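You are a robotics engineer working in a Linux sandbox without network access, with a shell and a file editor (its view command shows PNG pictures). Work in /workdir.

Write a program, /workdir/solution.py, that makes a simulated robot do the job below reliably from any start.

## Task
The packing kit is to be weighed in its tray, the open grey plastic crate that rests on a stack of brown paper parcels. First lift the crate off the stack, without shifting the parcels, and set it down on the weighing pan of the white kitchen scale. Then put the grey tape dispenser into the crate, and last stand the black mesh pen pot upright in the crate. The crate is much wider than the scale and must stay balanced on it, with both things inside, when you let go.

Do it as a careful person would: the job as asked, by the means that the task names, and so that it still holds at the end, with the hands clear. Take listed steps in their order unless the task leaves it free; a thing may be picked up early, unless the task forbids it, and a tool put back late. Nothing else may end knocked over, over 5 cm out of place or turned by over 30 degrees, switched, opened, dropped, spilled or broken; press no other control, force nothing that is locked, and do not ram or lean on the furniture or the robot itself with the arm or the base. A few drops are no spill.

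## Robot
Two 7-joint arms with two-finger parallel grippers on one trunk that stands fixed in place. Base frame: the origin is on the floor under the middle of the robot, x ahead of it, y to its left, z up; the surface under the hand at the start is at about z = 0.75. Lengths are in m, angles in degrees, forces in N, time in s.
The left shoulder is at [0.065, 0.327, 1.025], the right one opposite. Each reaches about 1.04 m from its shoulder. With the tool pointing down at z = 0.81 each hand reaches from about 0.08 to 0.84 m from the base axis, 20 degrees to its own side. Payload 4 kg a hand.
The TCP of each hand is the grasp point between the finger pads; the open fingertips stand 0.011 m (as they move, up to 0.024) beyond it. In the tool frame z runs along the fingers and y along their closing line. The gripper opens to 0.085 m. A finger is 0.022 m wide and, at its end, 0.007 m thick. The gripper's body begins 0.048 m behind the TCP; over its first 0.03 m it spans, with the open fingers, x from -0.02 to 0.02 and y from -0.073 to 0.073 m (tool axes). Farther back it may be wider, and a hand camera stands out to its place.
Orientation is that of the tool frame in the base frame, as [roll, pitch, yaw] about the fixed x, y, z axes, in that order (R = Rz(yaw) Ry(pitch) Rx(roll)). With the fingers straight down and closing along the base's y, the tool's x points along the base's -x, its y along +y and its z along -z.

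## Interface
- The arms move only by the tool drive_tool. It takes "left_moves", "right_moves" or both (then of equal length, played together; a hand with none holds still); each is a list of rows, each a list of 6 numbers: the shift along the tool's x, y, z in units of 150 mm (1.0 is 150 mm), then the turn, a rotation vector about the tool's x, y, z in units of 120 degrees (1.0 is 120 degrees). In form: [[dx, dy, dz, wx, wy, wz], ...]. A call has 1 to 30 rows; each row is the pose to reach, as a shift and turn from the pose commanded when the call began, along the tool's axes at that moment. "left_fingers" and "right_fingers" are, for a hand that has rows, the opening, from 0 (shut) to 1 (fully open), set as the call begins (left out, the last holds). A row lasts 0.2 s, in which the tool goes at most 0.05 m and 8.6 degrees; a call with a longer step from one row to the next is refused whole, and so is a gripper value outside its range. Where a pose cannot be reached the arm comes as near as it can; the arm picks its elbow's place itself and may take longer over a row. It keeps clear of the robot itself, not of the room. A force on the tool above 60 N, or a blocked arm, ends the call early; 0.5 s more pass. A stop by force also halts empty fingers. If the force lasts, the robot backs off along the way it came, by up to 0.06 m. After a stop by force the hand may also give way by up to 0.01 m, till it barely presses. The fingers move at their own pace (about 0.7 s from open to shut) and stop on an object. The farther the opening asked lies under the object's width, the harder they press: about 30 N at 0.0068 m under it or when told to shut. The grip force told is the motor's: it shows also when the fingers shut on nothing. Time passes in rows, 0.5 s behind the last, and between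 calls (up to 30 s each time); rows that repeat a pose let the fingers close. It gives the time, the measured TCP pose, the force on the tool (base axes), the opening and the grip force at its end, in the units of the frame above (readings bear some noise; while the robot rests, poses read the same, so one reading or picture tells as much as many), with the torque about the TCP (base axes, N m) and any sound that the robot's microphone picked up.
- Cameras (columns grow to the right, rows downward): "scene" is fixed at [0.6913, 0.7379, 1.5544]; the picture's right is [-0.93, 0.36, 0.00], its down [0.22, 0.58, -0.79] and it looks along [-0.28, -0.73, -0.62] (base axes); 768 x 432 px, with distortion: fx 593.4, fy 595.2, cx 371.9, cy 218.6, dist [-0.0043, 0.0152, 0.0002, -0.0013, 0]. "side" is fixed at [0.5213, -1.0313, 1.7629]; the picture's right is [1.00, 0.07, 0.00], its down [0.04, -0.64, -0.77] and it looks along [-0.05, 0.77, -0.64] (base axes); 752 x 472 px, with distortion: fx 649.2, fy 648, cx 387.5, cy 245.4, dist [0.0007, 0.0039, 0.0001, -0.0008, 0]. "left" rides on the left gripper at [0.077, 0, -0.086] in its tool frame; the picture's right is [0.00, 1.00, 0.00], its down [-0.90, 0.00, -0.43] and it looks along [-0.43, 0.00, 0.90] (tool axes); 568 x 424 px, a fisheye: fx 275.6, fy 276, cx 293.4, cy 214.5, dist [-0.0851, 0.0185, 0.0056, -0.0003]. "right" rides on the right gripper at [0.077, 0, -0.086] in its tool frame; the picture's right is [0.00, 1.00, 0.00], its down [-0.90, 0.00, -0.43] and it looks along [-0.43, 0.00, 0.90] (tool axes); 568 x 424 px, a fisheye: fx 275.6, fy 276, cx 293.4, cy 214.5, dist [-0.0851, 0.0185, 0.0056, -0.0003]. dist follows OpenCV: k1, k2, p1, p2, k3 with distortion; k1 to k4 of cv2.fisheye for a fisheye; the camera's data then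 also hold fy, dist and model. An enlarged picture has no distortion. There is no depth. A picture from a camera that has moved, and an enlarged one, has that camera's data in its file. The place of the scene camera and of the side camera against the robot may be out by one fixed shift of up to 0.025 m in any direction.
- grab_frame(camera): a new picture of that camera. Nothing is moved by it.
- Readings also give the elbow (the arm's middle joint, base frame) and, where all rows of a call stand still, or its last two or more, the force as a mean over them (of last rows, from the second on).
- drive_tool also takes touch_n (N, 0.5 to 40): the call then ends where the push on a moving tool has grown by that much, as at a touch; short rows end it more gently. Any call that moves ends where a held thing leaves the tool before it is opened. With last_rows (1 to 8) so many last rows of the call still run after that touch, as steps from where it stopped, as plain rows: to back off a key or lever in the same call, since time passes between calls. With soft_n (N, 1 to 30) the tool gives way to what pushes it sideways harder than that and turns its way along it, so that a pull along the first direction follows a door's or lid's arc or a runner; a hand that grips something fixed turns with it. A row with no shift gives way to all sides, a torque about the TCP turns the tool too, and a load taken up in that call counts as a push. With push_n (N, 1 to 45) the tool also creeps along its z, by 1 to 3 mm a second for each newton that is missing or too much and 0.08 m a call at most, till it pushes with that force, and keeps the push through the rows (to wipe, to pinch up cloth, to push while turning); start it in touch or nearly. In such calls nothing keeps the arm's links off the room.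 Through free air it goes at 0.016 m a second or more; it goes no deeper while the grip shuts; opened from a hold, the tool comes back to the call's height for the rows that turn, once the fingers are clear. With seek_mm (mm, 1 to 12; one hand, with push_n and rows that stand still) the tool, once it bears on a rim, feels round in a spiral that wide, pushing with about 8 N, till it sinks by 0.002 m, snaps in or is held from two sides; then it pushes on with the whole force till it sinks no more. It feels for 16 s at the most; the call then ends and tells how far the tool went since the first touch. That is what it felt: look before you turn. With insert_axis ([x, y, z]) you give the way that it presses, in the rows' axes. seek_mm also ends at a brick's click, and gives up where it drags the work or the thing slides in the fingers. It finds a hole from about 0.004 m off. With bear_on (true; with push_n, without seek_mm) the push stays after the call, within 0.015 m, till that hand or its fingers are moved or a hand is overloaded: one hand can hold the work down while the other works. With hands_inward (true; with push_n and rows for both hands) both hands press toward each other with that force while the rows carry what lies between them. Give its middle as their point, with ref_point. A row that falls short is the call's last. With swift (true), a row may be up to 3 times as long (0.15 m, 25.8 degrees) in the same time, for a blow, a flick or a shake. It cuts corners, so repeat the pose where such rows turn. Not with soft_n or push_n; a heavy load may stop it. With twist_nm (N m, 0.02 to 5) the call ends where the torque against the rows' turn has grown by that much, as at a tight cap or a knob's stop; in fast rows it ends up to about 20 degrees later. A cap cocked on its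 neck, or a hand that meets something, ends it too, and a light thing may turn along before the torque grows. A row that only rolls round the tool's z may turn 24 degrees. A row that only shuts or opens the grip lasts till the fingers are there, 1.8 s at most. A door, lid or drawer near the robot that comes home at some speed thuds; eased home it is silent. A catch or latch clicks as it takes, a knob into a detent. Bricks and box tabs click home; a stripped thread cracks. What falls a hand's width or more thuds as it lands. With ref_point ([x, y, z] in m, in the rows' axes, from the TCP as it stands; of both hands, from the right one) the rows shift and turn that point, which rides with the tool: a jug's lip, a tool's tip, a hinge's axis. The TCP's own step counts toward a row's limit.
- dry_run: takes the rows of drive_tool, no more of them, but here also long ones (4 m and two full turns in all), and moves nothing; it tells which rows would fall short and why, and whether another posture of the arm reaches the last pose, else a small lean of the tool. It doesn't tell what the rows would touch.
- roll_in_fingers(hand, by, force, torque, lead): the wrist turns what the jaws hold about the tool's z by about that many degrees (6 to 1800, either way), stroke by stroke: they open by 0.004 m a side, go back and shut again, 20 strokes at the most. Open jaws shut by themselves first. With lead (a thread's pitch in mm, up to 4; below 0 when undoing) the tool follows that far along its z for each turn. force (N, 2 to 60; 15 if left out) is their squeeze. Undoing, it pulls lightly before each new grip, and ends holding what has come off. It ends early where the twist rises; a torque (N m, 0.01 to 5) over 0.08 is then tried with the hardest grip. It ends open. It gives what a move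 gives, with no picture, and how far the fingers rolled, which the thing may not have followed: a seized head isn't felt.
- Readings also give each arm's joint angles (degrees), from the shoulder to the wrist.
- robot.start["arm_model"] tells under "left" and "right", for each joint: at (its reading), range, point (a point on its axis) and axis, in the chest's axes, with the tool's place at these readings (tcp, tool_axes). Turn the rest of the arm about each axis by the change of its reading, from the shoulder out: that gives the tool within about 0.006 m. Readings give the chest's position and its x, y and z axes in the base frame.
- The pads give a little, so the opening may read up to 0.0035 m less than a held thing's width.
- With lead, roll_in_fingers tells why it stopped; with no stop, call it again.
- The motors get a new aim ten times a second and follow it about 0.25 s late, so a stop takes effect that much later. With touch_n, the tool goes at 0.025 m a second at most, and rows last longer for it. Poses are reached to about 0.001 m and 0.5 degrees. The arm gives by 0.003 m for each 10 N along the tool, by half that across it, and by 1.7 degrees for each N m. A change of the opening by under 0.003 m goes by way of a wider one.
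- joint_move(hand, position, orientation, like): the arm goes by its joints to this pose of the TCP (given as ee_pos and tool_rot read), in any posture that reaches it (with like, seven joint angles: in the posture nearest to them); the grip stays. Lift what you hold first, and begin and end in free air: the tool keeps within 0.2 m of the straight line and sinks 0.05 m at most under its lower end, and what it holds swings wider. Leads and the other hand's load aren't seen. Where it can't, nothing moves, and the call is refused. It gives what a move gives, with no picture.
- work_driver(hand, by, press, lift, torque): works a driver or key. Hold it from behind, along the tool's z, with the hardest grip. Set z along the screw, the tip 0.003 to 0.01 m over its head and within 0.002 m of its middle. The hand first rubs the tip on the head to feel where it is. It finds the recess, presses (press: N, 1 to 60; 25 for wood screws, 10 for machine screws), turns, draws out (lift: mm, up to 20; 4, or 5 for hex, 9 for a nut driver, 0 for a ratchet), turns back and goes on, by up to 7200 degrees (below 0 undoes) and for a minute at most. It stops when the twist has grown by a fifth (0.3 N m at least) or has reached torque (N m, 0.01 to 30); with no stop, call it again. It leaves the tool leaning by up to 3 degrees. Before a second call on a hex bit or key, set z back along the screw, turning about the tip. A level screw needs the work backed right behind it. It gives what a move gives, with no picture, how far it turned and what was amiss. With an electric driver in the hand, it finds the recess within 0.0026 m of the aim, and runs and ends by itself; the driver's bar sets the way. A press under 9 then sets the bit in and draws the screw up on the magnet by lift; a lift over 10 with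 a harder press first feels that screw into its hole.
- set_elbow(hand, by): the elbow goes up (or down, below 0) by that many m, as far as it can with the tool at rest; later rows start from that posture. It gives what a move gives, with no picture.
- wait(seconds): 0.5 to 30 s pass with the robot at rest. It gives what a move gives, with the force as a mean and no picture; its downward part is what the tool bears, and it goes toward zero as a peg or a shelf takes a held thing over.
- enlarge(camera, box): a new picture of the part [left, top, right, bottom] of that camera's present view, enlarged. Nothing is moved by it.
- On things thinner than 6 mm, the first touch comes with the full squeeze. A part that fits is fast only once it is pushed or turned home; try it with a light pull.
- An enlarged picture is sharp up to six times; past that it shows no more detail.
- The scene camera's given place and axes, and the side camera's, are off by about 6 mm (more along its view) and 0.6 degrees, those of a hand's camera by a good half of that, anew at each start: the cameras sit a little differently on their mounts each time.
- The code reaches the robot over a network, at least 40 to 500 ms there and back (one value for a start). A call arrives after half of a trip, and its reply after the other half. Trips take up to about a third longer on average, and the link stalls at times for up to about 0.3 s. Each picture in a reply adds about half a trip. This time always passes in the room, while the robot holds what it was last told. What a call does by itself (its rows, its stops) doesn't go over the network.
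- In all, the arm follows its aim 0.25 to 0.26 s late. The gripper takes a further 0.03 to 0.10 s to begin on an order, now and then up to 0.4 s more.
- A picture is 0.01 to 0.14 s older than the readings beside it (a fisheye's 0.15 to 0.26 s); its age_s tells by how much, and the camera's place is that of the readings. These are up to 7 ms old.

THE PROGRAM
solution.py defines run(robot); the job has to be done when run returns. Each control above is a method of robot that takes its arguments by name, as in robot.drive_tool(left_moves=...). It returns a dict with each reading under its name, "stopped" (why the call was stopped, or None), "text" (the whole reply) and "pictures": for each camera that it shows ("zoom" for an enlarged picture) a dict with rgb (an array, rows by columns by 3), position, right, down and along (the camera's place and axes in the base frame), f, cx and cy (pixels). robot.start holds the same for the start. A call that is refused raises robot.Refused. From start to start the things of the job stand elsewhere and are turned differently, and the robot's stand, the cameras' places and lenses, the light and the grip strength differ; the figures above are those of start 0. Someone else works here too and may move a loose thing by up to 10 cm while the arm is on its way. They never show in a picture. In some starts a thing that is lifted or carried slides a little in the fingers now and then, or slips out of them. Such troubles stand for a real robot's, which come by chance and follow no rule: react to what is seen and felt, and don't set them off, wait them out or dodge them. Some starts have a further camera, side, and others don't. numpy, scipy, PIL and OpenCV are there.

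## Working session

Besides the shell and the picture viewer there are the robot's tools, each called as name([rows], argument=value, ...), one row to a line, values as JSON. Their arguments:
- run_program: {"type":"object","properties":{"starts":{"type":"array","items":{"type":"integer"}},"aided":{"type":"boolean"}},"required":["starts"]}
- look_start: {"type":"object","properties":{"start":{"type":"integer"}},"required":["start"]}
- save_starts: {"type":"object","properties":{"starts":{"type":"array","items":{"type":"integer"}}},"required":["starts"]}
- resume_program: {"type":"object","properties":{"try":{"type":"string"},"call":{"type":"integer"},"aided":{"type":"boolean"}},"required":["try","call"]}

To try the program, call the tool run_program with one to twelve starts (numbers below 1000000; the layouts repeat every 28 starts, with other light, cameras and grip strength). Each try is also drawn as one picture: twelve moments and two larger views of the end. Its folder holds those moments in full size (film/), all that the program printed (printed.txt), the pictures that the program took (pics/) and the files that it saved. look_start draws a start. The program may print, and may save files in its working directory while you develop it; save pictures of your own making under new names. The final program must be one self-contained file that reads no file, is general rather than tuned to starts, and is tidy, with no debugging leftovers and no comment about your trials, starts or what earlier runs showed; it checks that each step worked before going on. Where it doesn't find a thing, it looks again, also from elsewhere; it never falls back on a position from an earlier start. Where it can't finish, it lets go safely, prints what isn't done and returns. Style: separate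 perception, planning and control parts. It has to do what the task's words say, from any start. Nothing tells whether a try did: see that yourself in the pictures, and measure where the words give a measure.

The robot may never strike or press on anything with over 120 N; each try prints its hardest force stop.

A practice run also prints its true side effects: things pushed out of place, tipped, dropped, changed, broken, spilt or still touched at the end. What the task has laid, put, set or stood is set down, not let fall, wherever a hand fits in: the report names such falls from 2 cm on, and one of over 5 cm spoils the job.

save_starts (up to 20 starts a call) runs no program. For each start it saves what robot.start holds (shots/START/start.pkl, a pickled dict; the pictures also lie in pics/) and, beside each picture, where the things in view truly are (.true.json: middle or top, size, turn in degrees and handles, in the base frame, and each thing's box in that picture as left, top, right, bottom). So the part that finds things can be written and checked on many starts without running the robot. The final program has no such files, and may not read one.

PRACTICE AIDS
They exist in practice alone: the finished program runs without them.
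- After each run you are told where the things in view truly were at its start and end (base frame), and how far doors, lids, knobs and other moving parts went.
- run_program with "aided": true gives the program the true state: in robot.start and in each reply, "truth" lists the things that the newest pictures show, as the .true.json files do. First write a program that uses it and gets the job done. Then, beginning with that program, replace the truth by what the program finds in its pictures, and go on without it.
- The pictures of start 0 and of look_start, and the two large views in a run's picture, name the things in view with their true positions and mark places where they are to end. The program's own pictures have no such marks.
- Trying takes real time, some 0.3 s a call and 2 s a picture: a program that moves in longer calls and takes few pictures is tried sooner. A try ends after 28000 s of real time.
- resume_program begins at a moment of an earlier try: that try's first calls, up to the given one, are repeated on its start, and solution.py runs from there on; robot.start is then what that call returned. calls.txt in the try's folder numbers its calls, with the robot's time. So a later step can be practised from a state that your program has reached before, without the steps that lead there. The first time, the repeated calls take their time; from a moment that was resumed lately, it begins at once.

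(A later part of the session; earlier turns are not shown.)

```bash
cd /workdir/dev; sed -n 1,430p p2_vision.py
```

```text
# ======================================================================================
# Perception: pictures, shape models, search and fit
# ======================================================================================

# Pictures are read as log brightness, yellowness and redness. Which grows toward an edge's inner side:
BRIGHTER, DARKER, YELLOWER, EITHER = (1.0, 0.0, 0.0), (-1.0, 0.0, 0.0), (0.0, 2.0, 0.0), (0.0, 0.0, 0.0)
NO_FACE = np.zeros(3)

# What a piece of a shape serves for. One of its coat is no edge: it lies where the thing is plain grey.
SEARCH, FIT, BOTH, COAT = 1, 2, 3, 4

# How far a fit may shift (m) and turn (rad) a thing on a known surface, any other thing, and a camera.
RESTING = np.array([0.01, 0.01, 0.0, 0.0, 0.0, 0.1])
ANYHOW = np.array([0.01, 0.01, 0.005, 0.05, 0.05, 0.1])
MOUNT_ERROR = np.array([0.004, 0.004, 0.004, 0.005, 0.005, 0.005])

CRATE_FALLS_WITHIN = 0.08   # m from where it was held


class View:
    """One picture with its camera's model."""

    def __init__(self, hand, picture, tool, opening):
        self.hand, self.picture, self.tool = hand, picture, tool
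        axes = Rotation.from_matrix(np.array([picture["right"], picture["down"], picture["along"]]).T)
        self.stated = pose(picture["position"], axes.as_matrix())
        self.frame, self.doubt = self.stated, MOUNT_ERROR
        self.height, self.width = picture["rgb"].shape[:2]
        self.usable = self._usable_pixels(opening)
        red, green, blue = np.moveaxis(np.log(picture["rgb"].astype(np.float32) + 15.0), 2, 0)
        colours = np.dstack([(red + green + blue) / 3, (red + green) / 2 - blue, red - green])
        self.sharp = cv2.GaussianBlur(colours, (0, 0), 0.7)
        self.soft = cv2.GaussianBlur(colours, (0, 0), 1.1)
        self.closeups = []

    def _usable_pixels(self, opening):
        """All but the black corners of a fisheye and the hand's own parts."""
        mask = np.ones((self.height, self.width), np.uint8)
        dark = (cv2.blur(self.picture["rgb"].max(axis=2), (5, 5)) < 8).astype(np.uint8)
        labels = cv2.connectedComponents(dark)[1]
        corners = [label for label in labels[[0, 0, -1, -1], [0, -1, 0, -1]] if label]
        mask[np.isin(labels, corners)] = 0
        balls = hand_balls(opening)
        corners = np.array([(x, y, z) for x in (-1, 1) for y in (-1, 1) for z in (-1, 1)]) * 0.8
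        for side in (-1, 1):
            chain = balls[side * balls[:, 1] > 0]
            for group in (chain[:7], chain[6:8], chain[7:]):
                points = (group[:, None, :3] + group[:, None, 3:] * corners).reshape(-1, 3)
                outline = cv2.convexHull(self.project(place(self.tool, points)).astype(np.int32))
                cv2.fillConvexPoly(mask, outline, 0)
        palm = self.project(place(self.tool, [(0.0, 0.0, -0.045)]))[0]
        mask[int(palm[1]):] = 0
        return cv2.erode(mask, np.ones((15, 15), np.uint8))

    @property
    def eye(self):
        return self.frame[:3, 3]

    def project(self, points, frame=None):
        """Pixel coordinates of points; far outside the picture for those that the lens can't see."""
        picture = self.picture
        inner = local(self.frame if frame is None else frame, points)
        x, y, z = inner[..., 0], inner[..., 1], inner[..., 2]
        radius = np.hypot(x, y) + 1e-9
        angle = np.minimum(np.arctan2(radius, z), 1.6)
        gain = angle * np.polyval([*picture["dist"][::-1], 1.0], angle ** 2) / radius
        return np.stack([picture["f"] * gain * x + picture["cx"], picture["fy"] * gain * y + picture["cy"]], axis=-1)

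    def shows(self, pixels):
        columns, rows = np.moveaxis(np.round(pixels).astype(int), -1, 0)
        inside = (columns > 1) & (columns < self.width - 2) & (rows > 1) & (rows < self.height - 2)
        return inside & (self.usable[rows * inside, columns * inside] > 0)

    def sees(self, points, screens):
        """Which points are in the picture and behind none of the screens."""
        visible = self.shows(self.project(points))
        for screen in screens:
            visible &= ~screen.hides(points, self.eye)
        return visible

    @staticmethod
    def read(image, pixels):
        return cv2.remap(image, pixels.astype(np.float32), None, cv2.INTER_LINEAR, borderMode=cv2.BORDER_REPLICATE)

    def from_above(self, xs, ys, z):
        """The picture laid on the level plane at height z (rows along x), and where it is known."""
        grid = np.dstack(np.broadcast_arrays(xs[:, None], ys[None, :], z))
        pixels = self.project(grid)
        return self.read(self.soft, pixels), self.shows(pixels)

    def mesh_at(self, grid, screens):
        """How much the view looks like mesh at a grid of points, from -1 to 1; zero where that isn't known."""
        mesh = np.zeros(grid.shape[:2], np.float32)
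        untinted = np.clip((0.45 - self.read(self.soft, self.project(grid))[..., 1]) / 0.08, -1.0, 1.0)
        for closeup in sorted(self.closeups, key=lambda closeup: closeup.focal_length):
            values = np.minimum(closeup.mesh_at(local(self.frame, grid)), untinted)
            mesh = np.where(np.isnan(values), mesh, values)
        return mesh * self.sees(grid, screens)


class Closeup:
    """An enlarged part of a view, read for the fine criss-cross of the pot's mesh."""

    BOXES = [[left, top, left + 125, top + 125] for left in (106, 231, 356) for top in (0, 125, 250)]
    PIXEL = 0.0005      # m of a lying pot that a pixel is made to cover

    def __init__(self, view, picture):
        focal_length, centre = picture["f"], np.array([picture["cx"], picture["cy"]])
        sight = view.frame[:3, :3] @ (*(np.array(picture["rgb"].shape[1::-1]) / 2 - centre) / focal_length, 1.0)
        depth = (view.eye[2] - TABLE_Z - POT_RADIUS) / max(-sight[2], 0.2)
        shrink = np.clip(depth / focal_length / self.PIXEL, 0.2, 1.0)
        self.focal_length, self.centre = shrink * focal_length, shrink * (centre + 0.5) - 0.5
        grey = cv2.resize(picture["rgb"].mean(axis=2, dtype=np.float32), None, fx=shrink, fy=shrink,
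                          interpolation=cv2.INTER_AREA)
        crossings = cv2.cornerMinEigenVal(cv2.GaussianBlur(np.log(grey + 15.0), (0, 0), 0.9), 5)
        grain = cv2.medianBlur(np.clip(1250.0 * np.sqrt(np.abs(crossings)), 1, 255).astype(np.uint8), 13)
        self.mesh = np.clip(np.log(grain / np.float32(30.0)) / 0.5, -1.0, 1.0)

    def mesh_at(self, grid):
        """The same as for a view, for points in the camera's frame; not a number outside the picture."""
        pixels = self.focal_length * grid[..., :2] / np.maximum(grid[..., 2:], 1e-3) + self.centre
        return cv2.remap(self.mesh, pixels.astype(np.float32), None, cv2.INTER_LINEAR, borderValue=np.nan)


class Shape:
    """Short pieces of a thing's edges in its own frame.

    Each has a direction, the way to the edge's inner side, the colour step expected there, and
    may be an edge only while one face looks toward the camera and another one looks away.
    A rounded edge is given by the axis and the radius of its bulge.
    """

    def __init__(self, span, yaw_step, reach, bar, least, foreign=(0.0, 0.0, 0.0)):
        self.span, self.yaw_step = span, yaw_step        # the degrees of yaw to search, and the step
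        self.reach = reach                               # m to probe beside an edge
        self.bar, self.least = bar, least                # the score and the share seen that count as found
        self.foreign = np.float32(foreign)               # how much a step in each channel speaks against it
        self.pieces = []

    def line(self, start, end, inward, colour, spacing, facing=NO_FACE, averted=NO_FACE, bulge=0.0, use=BOTH):
        start, end = np.asarray(start, float), np.asarray(end, float)
        count = max(1, round(np.linalg.norm(end - start) / spacing))
        for share in (np.arange(count) + 0.5) / count:
            self.pieces.append(np.concatenate([start + share * (end - start), unit(end - start), unit(inward),
                                               facing, averted, colour, [bulge, use]]))

    def chain(self, corners, inward, colour, spacing, **details):
        for start, end in zip(corners, corners[1:]):
            self.line(start, end, inward, colour, spacing, **details)

    def loop(self, corners, colour, spacing, **details):
        """The closed level outline through the corners, which run counter-clockwise."""
        for start, end in zip(corners, np.roll(corners, -1, axis=0)):
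            self.line(start, end, np.cross(Z, end - start), colour, spacing, **details)

    def circle(self, middle, radius, colour, count, **details):
        angles = np.arange(count) * 2 * np.pi / count
        rim = radius / np.cos(np.pi / count) * np.stack([np.cos(angles), np.sin(angles), 0 * angles], axis=1)
        self.loop(np.asarray(middle) + rim, colour, np.inf, **details)

    def finish(self):
        table = np.array(self.pieces)
        self.axes, self.along, self.inward, self.facing, self.averted = np.split(table[:, :15], 5, axis=1)
        self.colour, self.bulge = table[:, 15:18], table[:, 18:19]
        self.searched, self.fitted, self.coat = (table[:, 19].astype(int) & use > 0 for use in (SEARCH, FIT, COAT))
        self.points = self.axes - self.bulge * self.inward
        return self

    def silhouette(self, eye):
        """Where the pieces are for an eye at this point of the own frame, and the ways to their inner sides."""
        across = np.cross(self.along, eye - self.axes)
        inward = unit(across) * np.sign(np.sum(across * self.inward, axis=1, keepdims=True))
        nearness = np.minimum(self.bulge ** 2 / np.sum(across ** 2, axis=1, keepdims=True), 0.5)
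        return self.axes - self.bulge / np.sqrt(1.0 - nearness) * inward, inward

    def exposed(self, eye):
        """Which pieces are edges for an eye at this point of the own frame."""
        to_eye = eye - self.points
        return (np.sum(self.facing * to_eye, axis=1) >= 0) & (np.sum(self.averted * to_eye, axis=1) <= 0)

    def visible(self, view, frame, screens):
        """Which pieces the view shows with the thing at this pose."""
        return view.sees(place(frame, self.points), screens) & self.exposed(local(frame, view.eye))

    def coat_fits(self, view, frame, screens):
        """How well, from 0 to 1, the view shows the coat's colour with the thing at this pose."""
        points = self.points[self.coat & self.visible(view, frame, screens)]
        if not len(points):
            return float(not self.coat.any())
        colours = view.read(view.sharp, view.project(place(frame, points))[None])[0]
        return min(1.25 * np.mean(np.hypot(*colours[:, 1:].T) < 0.25), 1.0)


def rounded_rectangle(size, radius, z):
    corners = []
    for quarter, (sx, sy) in enumerate([(1, 1), (-1, 1), (-1, -1), (1, -1)]):
        for angle in np.radians(90 * quarter + np.array([0, 30, 60, 90])):
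            corners.append((sx * (size[0] / 2 - radius) + radius * np.cos(angle),
                            sy * (size[1] / 2 - radius) + radius * np.sin(angle), z))
    return np.array(corners)


def crate_shape():
    shape = Shape(span=180, yaw_step=4, reach=0.006, bar=0.62, least=0.25)
    for row in range(-2, 3):
        for column in range(-3, 4):
            middle = np.array([0.048 * row + HOLES_OFFSET, 0.0429 * column, CRATE_FLOOR])
            for side in (X, Y, -X, -Y):
                edge, half = middle + 0.0124 * side, 0.008 * np.cross(Z, side)
                shape.line(edge - half, edge + half, -side, EITHER, np.inf, averted=-side - 0.2 * Z,
                           use=FIT if (row + column) % 2 else BOTH)
    for side, across in ((X, Y), (-X, Y), (Y, X), (-Y, X)):
        half = across * (CRATE_SIZE / 2 - 0.02)
        rim, foot = side * CRATE_SIZE / 2 + CRATE_SIZE[2] * Z, side * (CRATE_SIZE / 2 - 0.001) + 0.003 * Z
        shape.line(rim - half, rim + half, -side - Z, EITHER, 0.012, averted=side)
        shape.line(foot - half, foot + half, Z - side, EITHER, 0.012, facing=side, use=FIT)
    return shape.finish()


def stack_shape():
    shape = Shape(span=12, yaw_step=3, reach=0.006, bar=0.62, least=0.06)
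    for side, across in ((X, Y), (-X, Y), (Y, X), (-Y, X)):
        edge, half, up = side * STACK_SIZE / 2, across * (STACK_SIZE / 2 - 0.002), STACK_SIZE[2] * Z
        shape.line(edge - half, edge + half, unit(Z - side), YELLOWER, 0.01, facing=side - 0.15 * Z)
        shape.line(edge - half + up, edge + half + up, -side, YELLOWER, 0.01, averted=side)
        for end in (-1, 1):
            corner = edge + end * across * STACK_SIZE / 2
            shape.line(corner, corner + up, -end * across, YELLOWER, 0.008, facing=side, averted=end * across,
                       use=FIT)
    return shape.finish()


def scale_shape():
    shape = Shape(span=360, yaw_step=4, reach=0.005, bar=0.7, least=0.45)
    shape.loop(rounded_rectangle(SCALE_SIZE + 0.001, 0.02, SCALE_SIZE[2] - 0.002), BRIGHTER, 0.012)
    shape.circle(BUTTON_MIDDLE - 0.001 * Z, BUTTON_RADIUS, DARKER, 12)
    return shape.finish()


def dispenser_shape():
    """Mainly the yellowish tape, from the cutter over the roll; then the grey body's outline."""
    shape = Shape(span=360, yaw_step=8, reach=0.004, bar=0.66, least=0.3, foreign=(0.0, 0.0, 3.0))
    cutter, hub, radius = np.array([-0.066, 0.0, 0.061]), np.array([0.023, 0.0, 0.042]), 0.0345
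    roll = [hub + radius * np.array([np.cos(angle), 0.0, np.sin(angle)]) for angle in np.radians([100, 80, 60, 40, 20])]
    profile = np.array([(-0.068, 0.0, 0.056), (-0.058, 0.0, 0.047), (-0.045, 0.0, 0.032), (-0.030, 0.0, 0.030),
                        (0.0, 0.0, 0.036), (0.030, 0.0, 0.050), (0.050, 0.0, 0.042), (0.066, 0.0, 0.031)])
    for side in (Y, -Y):
        band, beside_roll = 0.010 * side, 0.4 * cutter + 0.6 * roll[0]
        shape.line(cutter + band, beside_roll + band, -side, YELLOWER, 0.006)
        shape.line(beside_roll + band, roll[0] + band, -side, YELLOWER, 0.006, averted=side - 0.2 * Z)
        for start, end in zip(roll, roll[1:]):
            shape.line(start + band, end + band, -side, YELLOWER, 0.006, facing=unit(start + end - 2 * hub),
                       averted=side - 0.1 * Z)
        shape.chain(profile + 0.026 * side, -side - Z, EITHER, 0.012, averted=side - 0.1 * Z, bulge=0.003, use=FIT)
        foot = 0.028 * side + 0.003 * Z
        shape.line(foot - 0.065 * X, foot + 0.065 * X, Z - side, EITHER, 0.015, facing=side - 0.1 * Z, use=FIT)
    shape.line(cutter - 0.008 * Y, cutter + 0.008 * Y, X, YELLOWER, 0.003)
    shape.line(hub - 0.008 * Y, hub + 0.008 * Y, -X - 0.3 * Z, YELLOWER, 0.003, bulge=radius)
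    return shape.finish()


def lying_dispenser_shape():
    """On either side: the roll where it stands out, the tape, and the outline of the upper cheek."""
    shape = Shape(span=360, yaw_step=8, reach=0.004, bar=0.62, least=0.2, foreign=(0.0, 0.0, 2.0))
    hub = np.array([0.0275, 0.0, 0.0375])
    cheek = np.array([(-73, 0, 0), (-73, 0, 53), (-59, 0, 54), (-50, 0, 39), (-38, 0, 31), (-5, 0, 35), (28, 0, 50),
                      (40, 0, 49), (70, 0, 31), (74, 0, 18), (74, 0, 0), (-73, 0, 0)]) / 1000.0
    for side in (Y, -Y):
        shape.line((-0.050, 0.010 * side[1], 0.058), (0.0, 0.010 * side[1], 0.068), -side, YELLOWER, 0.008, use=FIT)
        for start, end in zip(cheek, cheek[1:]):
            shape.line(start + 0.028 * side, end + 0.028 * side, np.cross(Y, end - start), EITHER, 0.015, facing=side)
        for z in (0.008, 0.022):
            shape.line((-0.06, 0.029 * side[1], z), (0.06, 0.029 * side[1], z), Z, EITHER, 0.012, facing=side, use=COAT)
        for angle in np.radians(np.arange(25, 166, 7)):
            out = np.array([np.cos(angle), 0.0, np.sin(angle)])
            half, rim, core = 0.002 * np.cross(Y, out), hub + 0.034 * out, hub + 0.019 * out + 0.010 * side
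            for edge, faces in ((rim + 0.010 * side, {"facing": side, "averted": out - 0.01 * side}),
                                (rim - 0.010 * side, {"facing": out - 0.01 * side, "averted": -side})):
                shape.line(edge - half, edge + half, -out, YELLOWER, np.inf, **faces)
            if 90 < np.degrees(angle) < 140:
                shape.line(core - half, core + half, out, YELLOWER, np.inf, facing=side + 2.0 * Z)
    return shape.finish()


def pot_shape():
    """The edges of the dark bands round its mouth and its foot."""
    shape = Shape(span=0, yaw_step=8, reach=0.003, bar=0.62, least=0.2)
    for angle in np.radians(np.arange(0, 360, 10)):
        out = np.array([np.cos(angle), np.sin(angle), 0.0])
        half = 0.002 * np.cross(Z, out)
        for radius, z, inward, face in ((0.0403, 0.097, -out - Z, -out), (0.0408, 0.091, Z - out, out),
                                        (0.0380, 0.095, out - Z, out), (0.0383, 0.090, out + Z, -out),
                                        (0.0400, 0.000, Z - out, out), (0.0400, 0.009, -out - Z, -out)):
            edge = radius * out + z * Z
            shape.line(edge - half, edge + half, inward, DARKER, np.inf, facing=face, use=FIT)
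    shape.circle((0.0, 0.0, POT_HEIGHT - 0.004), POT_RADIUS + 0.0026, DARKER, 32, use=SEARCH)
    shape.circle((0.0, 0.0, POT_HEIGHT - 0.004), POT_RADIUS - 0.0045, BRIGHTER, 24, use=SEARCH)
    shape.circle((0.0, 0.0, 0.006), POT_RADIUS + 0.0023, DARKER, 28, use=SEARCH)
    return shape.finish()


def fan_shape():
    """The front of its white foot, and the dial on that."""
    shape = Shape(span=360, yaw_step=10, reach=0.005, bar=0.68, least=0.45, foreign=(0.0, 0.5, 0.5))
    rim = [(FAN_FOOT_RADIUS * np.cos(angle), FAN_FOOT_RADIUS * np.sin(angle), 0.011)
           for angle in np.radians(np.arange(75, 286, 7.5))]
    for start, end in zip(rim, rim[1:]):
        shape.line(start, end, np.cross(Z, np.subtract(end, start)), BRIGHTER, np.inf)
    shape.circle((-0.059, 0.0, 0.044), 0.015, DARKER, 12)
    return shape.finish()


class MeshModel:
    """The pot's mesh and black parts against one patch in some views. A lying pot is known by these.

    A state is x and y of the pot's middle, the height of its support, and the yaw and the tilt of its axis.
    """

    bar, least = 0.5, 0.6
    SPREAD = np.array([0.01, 0.01, 0.004, 15.0, 12.0])

    def __init__(self, views, middle, screens):
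        ticks, parts = np.linspace(-0.085, 0.085, 44), []
        for view in views:
            sight = middle - view.eye
            across = unit(np.cross(sight, view.frame[:3, 1]))
            grid = middle + ticks[:, None, None] * across + ticks[:, None] * unit(np.cross(sight, across))
            brightness, *hues = np.moveaxis(view.read(view.sharp, view.project(grid)), 2, 0)
            darkest = np.percentile(brightness[8:-8, 8:-8], 5)
            black = np.minimum((darkest + 0.6 - brightness) / 0.25, (0.22 - np.hypot(*hues)) / 0.08).clip(-1.0, 1.0)
            parts.append(np.dstack([np.broadcast_to(view.eye, grid.shape), grid - view.eye,
                                    view.mesh_at(grid, screens), black]))
        table = np.reshape(parts, (-1, 8))
        self.eyes, self.rays, self.mesh, self.known = table[:, :3], table[:, 3:6], table[:, 6], table[:, 6] != 0
        self.middle, self.black = middle, table[:, 7] * self.known

    @staticmethod
    def pose_of(state):
        x, y, z, yaw, tilt = state
        z += np.abs([np.sin(np.radians(tilt)), np.cos(np.radians(tilt))]) @ (POT_RADIUS, POT_HEIGHT / 2)
        return level_pose(x, y, z, yaw) @ turn(Y, tilt) @ pose(-POT_HEIGHT / 2 * Z)

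    def _crossings(self, frame):
        """How deep each ray cuts the pot's endless tube, and at what heights it goes in and out."""
        (x, y, z), rays = local(frame, self.eyes).T, (self.rays @ frame[:3, :3]).T
        dx, dy, dz = rays / (np.hypot(*rays[:2]) + 1e-9)
        depth = POT_RADIUS - np.abs(dx * y - dy * x)
        chord = np.sqrt(np.maximum(depth * (2 * POT_RADIUS - depth), 0.0))
        return depth, np.array([z + dz * (way * chord - dx * x - dy * y) for way in (-1, 1)])

    def judge(self, frame):
        """The sighting of the pot at this pose."""
        def inside(*margins):
            return np.clip(0.5 + np.min(margins, axis=0) / 0.004, 0.0, 1.0)

        depth, heights = self._crossings(frame)
        within = np.minimum(heights.max(axis=0), POT_HEIGHT - heights.min(axis=0))
        wall = np.where(heights[0] > POT_HEIGHT, heights[1], heights[0])
        meshed = inside(depth, wall - POT_BAND, POT_HEIGHT - POT_BAND - wall)
        plain = inside(depth + 0.01, within + 0.003) - meshed
        foot, lip = POT_BAND - heights, POT_BAND / 2 - np.abs(heights - POT_HEIGHT + POT_BAND / 2)
        solid = inside(depth, within, np.maximum(foot, lip).max(axis=0))
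        # Against the black foot the mesh may not show.
        faint = np.where(foot[1] > 0.0, np.maximum(self.mesh, 0.5 * self.black), self.mesh)
        score = sum(weight * (part @ signs) / (part @ self.known + 10.0) for weight, part, signs
                    in ((0.4, meshed, faint), (0.35, plain, -self.mesh), (0.25, solid, self.black)))
        return Sighting("pot", frame, score, meshed @ self.known / max(meshed.sum(), 0.15 * meshed.size), None)

    def fit(self, state):
        def misfit(change):
            unusual = 0.01 * change[2] ** 2 + 0.025 * np.tanh(2.0 * abs(change[4]))
            return unusual - self.judge(self.pose_of(state + change * self.SPREAD)).score

        options = {"initial_simplex": np.eye(6, 5, -1), "xatol": 0.05, "fatol": 0.001}
        change = minimize(misfit, np.zeros(5), method="Nelder-Mead", bounds=[(-3.0, 3.0)] * 5, options=options).x
        return self.judge(self.pose_of(state + change * self.SPREAD))

    def sightings(self, support, count):
        """Fits from so many of the likeliest ways to stand or lie on a support, the best first."""
        def promise(state):
            return self.judge(self.pose_of(state)).score

        states = [np.array([*self.middle[:2], support, 0.0, 0.0])]
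        for yaw in range(0, 360, 30):
            middles = place(level_pose(*self.middle, yaw), np.outer((-0.02, 0.0, 0.02), X))
            states.append(max((np.array([x, y, support, yaw, 90.0]) for x, y, _ in middles), key=promise))
        return sorted(map(self.fit, sorted(states, key=promise)[-count:]), key=lambda sighting: -sighting.score)


SHAPES = {"crate": crate_shape(), "stack": stack_shape(), "scale": scale_shape(),
          "dispenser": dispenser_shape(), "pot": pot_shape(), "fan": fan_shape()}
LYING_SHAPES = {"dispenser": lying_dispenser_shape(), "pot": MeshModel}


def shape_of(kind, frame):
    return LYING_SHAPES[kind] if kind in LOOSE and is_lying(frame) else SHAPES[kind]


class Ballot:
    """A picture seen from above round a point, on which a shape's edge pieces vote for its place."""

    RISE = 0.005    # from one level plane to the next

    def __init__(self, view, shape, middle, radius, screens):
        self.view, self.shape, self.screens = view, shape, screens
        self.middle = np.array([middle[0], middle[1], 0.0])
        self.narrow = radius < 0.3 * np.linalg.norm(view.eye - middle)
        self.step = 0.75 * shape.reach
        self.cells = int(radius / self.step)
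        self.margin = int((np.linalg.norm(shape.points, axis=1).max() + 0.02) / self.step)
        self.layer, self.votes = lru_cache(40)(self._layer), lru_cache(400)(self._votes)

    def _layer(self, level):
        ticks = np.arange(-self.cells - self.margin, self.cells + self.margin + 1) * self.step
        colours, known = self.view.from_above(self.middle[0] + ticks, self.middle[1] + ticks, level * self.RISE)
        return np.where(known[..., None], colours, np.float32(np.nan))

    def _votes(self, level, rows, columns, levels, colour):
        """For each cell, how well the step from it to one further in fits the colour, from -50 to 50."""
        steps = np.roll(self.layer(level + levels), (-rows, -columns), axis=(0, 1)) - self.layer(level)
        if any(colour):
            vote = steps @ np.float32(colour) - np.abs(steps) @ self.shape.foreign
        else:
            vote = np.abs(steps) @ np.float32([1.0, 1.0, 0.0]) - 0.1
        return np.nan_to_num(np.clip(250.0 * vote, -50.0, 50.0)).astype(np.int8)

    def _tally(self, attitude):
        shape, size = self.shape, 2 * self.cells + 1
        if self.narrow:
            voting = shape.searched & shape.visible(self.view, shifted(attitude, self.middle), self.screens)
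```

```bash
cd /workdir/dev; sed -n 430,850p p2_vision.py
```

```text
            voting = shape.searched & shape.visible(self.view, shifted(attitude, self.middle), self.screens)
        else:
            voting = shape.searched & shape.exposed(local(attitude, attitude[:3, 3] + Z))
        outer, inner = (np.round(place(attitude, (shape.points + way * shape.reach * shape.inward)[voting])
                                 / (self.step, self.step, self.RISE)).astype(int) for way in (-1, 1))
        total = np.full((size, size), -7 * voting.sum(), np.int16)
        for (row, column, level), inward, colour in zip((outer + (self.margin, self.margin, 0)).tolist(),
                                                        (inner - outer).tolist(), shape.colour[voting].tolist()):
            total += self.votes(level, *inward, tuple(colour))[row:row + size, column:column + size]
        return total

    def winners(self, attitudes, count):
        """The likeliest poses. An attitude is a pose above the origin, so it fixes height and orientation."""
        tallies = np.array([self._tally(attitude) for attitude in attitudes])
        best = tallies.max(axis=0)
        peaks = np.argwhere((best >= cv2.dilate(best, np.ones((7, 7), np.uint8))) & (best > 0))
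        return [shifted(attitudes[tallies[:, row, column].argmax()],
                        self.middle + self.step * np.array([row - self.cells, column - self.cells, 0.0]))
                for row, column in peaks[np.argsort(-best[tuple(peaks.T)])[:count]]]


@dataclass
class Matches:
    """Edge pieces of a shape and the places in one picture where they were seen."""
    view: View
    points: np.ndarray
    pixels: np.ndarray
    normals: np.ndarray
    weights: np.ndarray

    def errors(self, frame, camera=None):
        return np.sum((self.view.project(place(frame, self.points), camera) - self.pixels) * self.normals, axis=1)


def match_edges(view, shape, frame, reach, screens):
    """Looks across each visible edge piece, up to reach pixels either way, for its colour step."""
    visible = shape.fitted & shape.visible(view, frame, screens)
    if visible.sum() < 12:
        return None
    edges, inward = (part[visible] for part in shape.silhouette(local(frame, view.eye)))
    points, axes, colour = place(frame, edges), frame[:3, :3].T, shape.colour[visible]
    pixels = view.project(points)
    tangents = unit(view.project(points + 0.001 * shape.along[visible] @ axes) - pixels)
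    normals = np.stack([-tangents[:, 1], tangents[:, 0]], axis=1)
    inward = view.project(points + 0.001 * inward @ axes) - pixels
    normals *= np.where(np.sum(normals * inward, axis=1) < 0, -1, 1)[:, None]
    offsets = np.arange(-round(2 * reach) - 4, round(2 * reach) + 5) / 2
    across = pixels[:, None] + offsets[:, None] * normals[:, None]
    profile = np.mean([view.read(view.sharp, across + aside * tangents[:, None]) for aside in (-1.5, 0, 1.5)], axis=0)
    steps, offsets = profile[:, 6:] - profile[:, :-6], offsets[3:-3]
    strength = np.where(colour.any(axis=1)[:, None], np.sum(steps * colour[:, None], axis=2),
                        np.linalg.norm(steps * (1.0, 1.5, 0.0), axis=2)) - np.abs(steps) @ shape.foreign
    left, middle, right = strength[:, :-2], strength[:, 1:-1], strength[:, 2:]
    offsets = offsets[1:-1]
    merit = np.where((middle >= left) & (middle > right), np.maximum(middle, 0), 0)
    pick = np.arange(len(points)), np.argmax(np.sqrt(merit) * np.exp(-0.5 * (offsets / reach) ** 2), axis=1)
    curvature = np.maximum(2 * middle[pick] - left[pick] - right[pick], 1e-6)
    found = offsets[pick[1]] + np.clip(0.25 * (right[pick] - left[pick]) / curvature, -0.25, 0.25)
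    weights = np.clip((merit[pick] - 0.03) / 0.09, 0.0, 1.0)
    return Matches(view, edges, pixels + found[:, None] * normals, normals, weights)


def solve(errors_of, weights, spread, softness):
    """Robust least squares for a change whose parts are expected to lie within the given spread."""
    free = np.flatnonzero(spread)
    basis = np.diag(spread)[free]
    change = np.zeros(len(free))
    errors = errors_of(change @ basis)
    slopes = np.stack([(errors_of(0.01 * row) - errors) / 0.01 for row in basis], axis=1)
    for scale in (3.0, 2.0, 1.4, 1.0, 1.0):
        trust = weights / (1.0 + ((errors + slopes @ change) / (scale * softness)) ** 2)
        change = np.linalg.solve(slopes.T @ (trust[:, None] * slopes) + np.eye(len(free)), -slopes.T @ (trust * errors))
    return change @ basis


@dataclass
class Sighting:
    kind: str
    frame: np.ndarray
    score: float      # the share of the visible edge pieces that the picture bears out
    seen: float       # the share of all edge pieces that it bears out
    matches: Matches

    @property
    def merit(self):
        return self.score * np.sqrt(self.seen)


def fit(view, kind, frame, screens, freedom=RESTING, slack=0.008):
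    """Draws a shape, from a pose that is right to within slack, onto the edges in a picture."""
    shape, freedom = shape_of(kind, frame), np.maximum(ANYHOW if is_lying(frame) else freedom, view.doubt)
    scale = view.picture["f"] / np.linalg.norm(view.eye - frame[:3, 3])
    for share in (1.0, 1.0, 0.6, 0.35, 0.2, 0.0):
        own_walls = solids_of(kind, frame)[1:] if kind == "crate" else []
        matches = match_edges(view, shape, frame, max(share * slack * scale, 0.002 * scale, 2.0), [*screens, *own_walls])
        if matches is None:
            return Sighting(kind, frame, 0.0, 0.0, None)
        softness = max(0.3 * share * slack * scale, 0.001 * scale, 1.0)
        frame = nudged(frame, solve(lambda change: matches.errors(nudged(frame, change)), matches.weights, freedom, softness))
    borne_out = matches.weights * np.exp(-0.5 * (matches.errors(frame) / (1.3 * softness)) ** 2)
    borne_out *= shape.coat_fits(view, frame, screens)
    return Sighting(kind, frame, borne_out.mean(), borne_out.sum() / shape.fitted.sum(), matches)


def best_of(sightings, expected=False):
    """The best convincing sighting, or None. Less will do for a thing that is where it is expected."""
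    def convincing(sighting):
        shape = shape_of(sighting.kind, sighting.frame)
        bar, least = (0.72 * shape.bar, 0.4 * shape.least) if expected else (shape.bar, shape.least)
        return sighting.score >= bar and sighting.seen >= least

    return max(filter(convincing, filter(None, sightings)), key=lambda sighting: sighting.merit, default=None)


def support_height(things, point):
    """The height of the topmost surface at a point: the table, the parcels, the scale or the crate's floor."""
    heights = [TABLE_Z]
    for kind, size, top in (("stack", STACK_SIZE, STACK_SIZE[2]), ("scale", SCALE_SIZE, SCALE_SIZE[2]),
                            ("crate", CRATE_SIZE, CRATE_FLOOR)):
        if kind in things:
            frame = things[kind]
            if np.all(np.abs(local(frame, (point[0], point[1], frame[2, 3]))[:2]) < size[:2] / 2):
                heights.append(frame[2, 3] + top)
    return max(heights)


def usual_heights(kind):
    return {TABLE_Z + STACK_SIZE[2], TABLE_Z + SCALE_SIZE[2]} if kind == "crate" else {TABLE_Z}


def levelled(kind, frame):
    """A roughly seen pose, set level at the nearest height at which such a thing stands."""
    return level_pose(*frame[:2, 3], min(usual_heights(kind), key=lambda z: abs(z - frame[2, 3])), yaw_of(frame))


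def supports_near(things, about, radius):
    ticks = np.linspace(-radius, radius, 9)
    return {support_height(things, about[:2, 3] + (x, y)) for x in ticks for y in ticks}


def level_attitudes(kind, posture, others, about, radius):
    """Groups of attitudes in which a thing can rest, in a posture, on the surfaces near a pose."""
    shape = shape_of(kind, posture)
    heights = supports_near(others, about, radius) if kind in LOOSE else usual_heights(kind)
    yaws = yaw_of(about) + np.arange(-shape.span / 2, shape.span / 2 + 1, shape.yaw_step)
    for z in heights:
        for group in np.array_split(yaws, 2 if shape.span == 360 else 1):
            yield [level_pose(0.0, 0.0, z, yaw) @ posture for yaw in group]


def tilted_attitudes(about):
    """Groups of attitudes in which the crate can lean on something, or hang, after it has slipped."""
    for z in np.arange(TABLE_Z + 0.015, TABLE_Z + STACK_SIZE[2] + 0.04, 0.015):
        yield [level_pose(0.0, 0.0, z, yaw_of(about) + yaw) @ turn(X, roll) @ turn(Y, pitch)
               for yaw in (-6, 0, 6) for roll in range(-24, 31, 6) for pitch in (-7, 0, 7)]


def mesh_sightings(view, others, about, radius):
    """Fits of the pot to the largest patches of mesh within a radius of a pose."""
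    ticks, screens = np.arange(-radius, radius, 0.008), obstacles(others)
    for support in supports_near(others, about, radius):
        grid = np.dstack(np.broadcast_arrays(about[0, 3] + ticks[:, None], about[1, 3] + ticks, support + POT_RADIUS))
        density = cv2.GaussianBlur(view.mesh_at(grid, screens), (0, 0), 3.0)
        peaks = (density >= cv2.dilate(density, np.ones((7, 7), np.uint8))) & (density > 0.1)
        for middle in grid[peaks][np.argsort(-density[peaks])[:5]]:
            if abs(support - support_height(others, middle)) < 0.02:
                sighting = MeshModel([view], middle, screens).sightings(support, 4)[0]
                upright = level_pose(*middles_of("pot", sighting.frame)[:2], support)
                yield sighting if is_lying(sighting.frame) else fit(view, "pot", upright, screens)


def sightings_near(view, kind, things, about, radius, fallen=False):
    """Fits of a thing within a radius of a pose; if it may have fallen, in other postures as well."""
    others = {name: frame for name, frame in things.items() if name != kind}
    screens = obstacles(others)
    if fallen and kind == "pot":
        yield from mesh_sightings(view, others, about, radius)
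    for posture in postures(kind)[:None if fallen and kind != "pot" else 1]:
        ballot = Ballot(view, shape_of(kind, posture), about[:3, 3], radius, screens)
        for group in level_attitudes(kind, posture, others, about, radius):
            starts = (start for start in ballot.winners(group, 40) if kind not in LOOSE or rests(kind, start, others))
            for start in islice(starts, 4):
                yield fit(view, kind, start, screens)
    if fallen and kind == "crate":
        for group in tilted_attitudes(about):
            for start in ballot.winners(group, 2):
                yield fit(view, kind, fit(view, kind, start, screens, ANYHOW).frame, screens, ANYHOW)


def rests(kind, frame, others):
    """Whether a thing at this pose would rest on the surface under it."""
    outline = place(frame, OUTLINES[kind][:, :3])
    return abs(outline[:, 2].min() - support_height(others, outline.mean(axis=0))) < 0.005


def recognise(view, kind, things, about, radius, fallen=False):
    return best_of(sightings_near(view, kind, things, about, radius, fallen))


def track(view, kind, things, held=False):
    """The sighting of a thing at about its known pose, or None."""
    frame, screens = things[kind], obstacles(things, without=(kind,))
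    attitudes = [turn(Z, yaw) @ shifted(frame, -frame[:3, 3] * (1, 1, 0)) for yaw in (0, -4, 4)]
    starts = [frame, *Ballot(view, shape_of(kind, frame), frame[:3, 3], 0.02, screens).winners(attitudes, 2)]
    sightings = [fit(view, kind, start, screens, ANYHOW if held else RESTING) for start in starts]
    if kind == "crate" and not held:
        leaning = fit(view, kind, fit(view, kind, frame, screens, ANYHOW).frame, screens, ANYHOW)
        if tilt_of(leaning.frame) > LEVEL_WITHIN and leaning.merit > 1.2 * max(each.merit for each in sightings):
            sightings.append(leaning)
    return best_of(sightings, expected=True)


def is_still_there(view, kind, things):
    """Whether a close view, in which fingers hide part of a thing, bears out its known pose."""
    frame, screens = things[kind], obstacles(things, without=(kind,))
    if shape_of(kind, frame) is MeshModel:
        return MeshModel([view], middles_of(kind, frame), screens).judge(frame).score >= 0.72 * MeshModel.bar
    sighting = fit(view, kind, frame, screens)
    return sighting.score >= 0.6 * shape_of(kind, frame).bar and displacement(kind, frame, sighting.frame) <= 0.01


def right_way_round(views, things):
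    """The crate's pose or its twin turned by half, whichever the views bear out: its holes lie off its middle."""
    screens = obstacles(things, without=("crate",))
    twins = things["crate"], things["crate"] @ pose(2 * HOLES_OFFSET * X) @ turn(Z, 180)
    return max(twins, key=lambda frame: sum(fit(view, "crate", frame, screens, slack=0.002).seen for view in views))


class Eyes:
    """The two hand cameras, with the errors of their mounts and their latest views."""

    def __init__(self, robot, body, scene):
        self.robot, self.body, self.scene = robot, body, scene
        self.mounts, self.doubt = {hand: np.eye(4) for hand in HANDS}, MOUNT_ERROR
        self.views = deque(maxlen=24)
        for hand in HANDS:
            self._keep(hand, robot.start["pictures"][hand])

    def _keep(self, hand, picture):
        view = View(hand, picture, self.body.tool(hand), self.body.opening(hand))
        view.frame, view.doubt = view.stated @ self.mounts[hand], self.doubt
        self.views.append(view)
        return view

    def look(self, hand):
        view = self._keep(hand, self.robot.grab_frame(camera=hand)["pictures"][hand])
        if "pot" in self.scene.lost or self.scene.is_lying("pot"):
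            view.closeups = [Closeup(view, self.robot.enlarge(camera=hand, box=box)["pictures"]["zoom"])
                             for box in Closeup.BOXES]
        return view

    def calibrate(self, things):
        """Finds the mounts' errors from the views so far, and returns the things' corrected poses.

        The things must have stood still, level and at known heights, while the hands turned.
        """
        for _ in range(3):
            sightings = filter(None, (track(view, kind, things) for view in self.views for kind in things))
            sightings = [sighting for sighting in sightings if distance(sighting.frame, things[sighting.kind]) < 0.02]
            if not sightings:
                raise Setback("the cameras' views don't agree")
            self.mounts, things = self._adjusted(things, sightings)
            for view in self.views:
                view.frame = view.stated @ self.mounts[view.hand]
        self.doubt = np.zeros(6)
        for view in self.views:
            view.doubt = self.doubt
        return things

    def _adjusted(self, things, sightings):
        """The mounts and the poses that agree best with the edges of all these sightings."""
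        def unpack(change):
            parts = change.reshape(-1, 6)
            return ({hand: self.mounts[hand] @ nudged(np.eye(4), part) for hand, part in zip(HANDS, parts)},
                    {kind: nudged(things[kind], part) for kind, part in zip(things, parts[len(HANDS):])})

        def errors_of(change):
            mounts, frames = unpack(change)
            return np.concatenate([matches.errors(frames[kind], matches.view.stated @ mounts[matches.view.hand])
                                   for kind, matches in edges])

        edges = [(sighting.kind, sighting.matches) for sighting in sightings]
        spread = np.concatenate([MOUNT_ERROR] * len(HANDS) + [RESTING] * len(things))
        return unpack(solve(errors_of, np.concatenate([matches.weights for _, matches in edges]), spread, 1.5))


class Scene:
    """What is known of the things' places."""

    # Anywhere this far out something tall may stand, for all that is known before the survey.
    UNSURVEYED = block(pose((1.1, 0.0, TABLE_Z)), (1.0, 4.0, 0.45))

    def __init__(self):
        self.things = {}        # the pose of each thing whose place is known
        self.lost = {}          # where each of the others was last
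        self.dropped = set()    # things that fell and haven't been set down since
        self.hint = None        # a doubtful sighting from the latest search
        self.surveyed = False
        self.clutter = CLUTTER  # where unknown things may be in the way of a carried one

    def solids(self, without=()):
        """What a hand has to keep clear of."""
        solids = obstacles(self.things, without)
        if "crate" in self.lost:
            solids += solids_of("crate", self.lost["crate"])
        return solids if self.surveyed or "fan" in self.things else [*solids, self.UNSURVEYED]

    def is_lying(self, kind):
        return kind in self.things and is_lying(self.things[kind])

    def lose(self, kind):
        if kind in self.things:
            self.lost[kind] = self.things.pop(kind)

    def spot(self, kind, views):
        """Searches some views for a thing and tells whether it is in one."""
        sightings, last = [], self.lost.get(kind)
        for view in views:
            if kind == "stack":
                about, radius = self.things["crate"], 0.04
            else:
                ahead = view.eye + 0.15 * view.frame[:3, 2]
                about, radius = level_pose(*ahead, 0.0 if last is None else yaw_of(last)), 0.5
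            sightings += sightings_near(view, kind, self.things, about, radius, kind in LOOSE and last is not None)
            if kind == "crate" and last is not None:
                sightings += sightings_near(view, kind, self.things, last, CRATE_FALLS_WITHIN, fallen=True)
        sighting, self.hint = best_of(sightings), best_of(sightings, expected=True)
        if sighting is not None:
            self.things[kind] = sighting.frame
            self.lost.pop(kind, None)
        return sighting is not None

    def size_up_pot(self, views):
        """Fits the lying pot to several views at once, and tells whether they leave no doubt where its mouth is."""
        middle, others = middles_of("pot", self.things["pot"]), dict(self.things)
        del others["pot"]
        best, *rivals = MeshModel(views, middle, obstacles(others)).sightings(support_height(others, middle), 8)
        if best.score < 0.85 * MeshModel.bar:
            self.lose("pot")
            raise Setback("the views of the lying pot don't agree")
        self.things["pot"] = best.frame if is_lying(best.frame) else level_pose(*best.frame[:3, 3])
        return all(rival.score < best.score - 0.04 or rival.frame[:3, 2] @ best.frame[:3, 2] > 0.7 for rival in rivals)

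    def shows(self, view, kind):
        """Whether a view should show nearly all of a thing, and from near enough."""
        points = place(self.things[kind], shape_of(kind, self.things[kind]).points)
        return (view.sees(points, obstacles(self.things, without=(kind,))).mean() > 0.9
                and distance(view.frame, self.things[kind]) < 0.55)

    def confirm(self, view, kind):
        """Brings a thing's pose up to date from a view. It is a setback if the thing has gone elsewhere."""
        before, sighting = self.things[kind], None
        if shape_of(kind, before) is not MeshModel:
            sighting = track(view, kind, self.things)
            nearby = recognise(view, kind, self.things, before, 0.13, fallen=is_lying(before))
            if nearby is not None and (sighting is None or nearby.merit > 1.1 * sighting.merit):
                sighting = nearby
        elif is_still_there(view, kind, self.things):
            return
        if sighting is None:
            self.lose(kind)
            raise Setback(f"the {kind} isn't seen where it was")
        moved = displacement(kind, before, sighting.frame) > (0.006 if kind == "scale" else 0.02)
        if moved or kind != "scale":
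            self.things[kind] = sighting.frame
        if moved:
            raise Setback(f"the {kind} has moved")

    def glance(self, view, kinds):
        """Confirms those of the things that a view shows well."""
        for kind in kinds:
            if kind in self.things and not self.is_lying(kind) and self.shows(view, kind):
                self.confirm(view, kind)


class BareTable:
    """How much plain table there is round each point, as far as the views show it."""

    CELL = 0.005

    def __init__(self, views, things, kind, anchor):
        """The place of the thing that is to be moved counts, and plain surface that joins the anchor."""
        self.xs, self.ys = np.arange(0.1, 1.1, self.CELL), np.arange(-0.9, 0.9, self.CELL)
        self.grid = np.dstack(np.broadcast_arrays(self.xs[:, None], self.ys[None, :], TABLE_Z))
        bare, by_anchor = (solids_of(name, things[name])[0].gap(self.grid) < gap
                           for name, gap in ((kind, 0.02), (anchor, 0.035)))
        for view in views:
            plain = self._plain(view, obstacles(things))
            labels = cv2.connectedComponents(plain.astype(np.uint8), connectivity=4)[1]
            bare |= np.isin(labels, labels[plain & by_anchor])
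        self.room = cv2.distanceTransform(bare.astype(np.uint8), cv2.DIST_L2, 5) * self.CELL

    def _plain(self, view, screens):
        """The cells in which a view shows no edge, but for specks. Dark ground is allowed more grain."""
        colours = cv2.GaussianBlur(view.from_above(self.xs, self.ys, TABLE_Z)[0], (0, 0), 0.8)
        steps = cv2.morphologyEx(colours, cv2.MORPH_GRADIENT, np.ones((3, 3), np.uint8)) @ np.float32([1.0, 2.0, 2.0])
        edges = steps > 0.08 + 6.0 / np.exp(colours[..., 0])
        _, labels, sizes, _ = cv2.connectedComponentsWithStats(edges.astype(np.uint8))
        edges &= sizes[labels, cv2.CC_STAT_AREA] > 20
        plain = ~edges & view.sees(self.grid, screens) & (np.linalg.norm(self.grid - view.eye, axis=2) < 0.7)
        return cv2.morphologyEx(plain.astype(np.uint8), cv2.MORPH_OPEN, np.ones((5, 5), np.uint8)) > 0

    def points(self, room):
        """A sparse grid of the points with that much room."""
        return self.grid[::3, ::3][self.room[::3, ::3] >= room]

    def room_at(self, points):
        cells = np.round((points[..., :2] - (self.xs[0], self.ys[0])) / self.CELL).astype(int)
        return self.room[tuple(np.moveaxis(np.clip(cells, 0, np.array(self.room.shape) - 1), -1, 0))]

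    def gap(self, points):
        """How far points stay from whatever may stand where the table isn't seen to be bare."""
        return np.maximum(CLUTTER.gap(points), self.room_at(points) + 4 * self.CELL)
```

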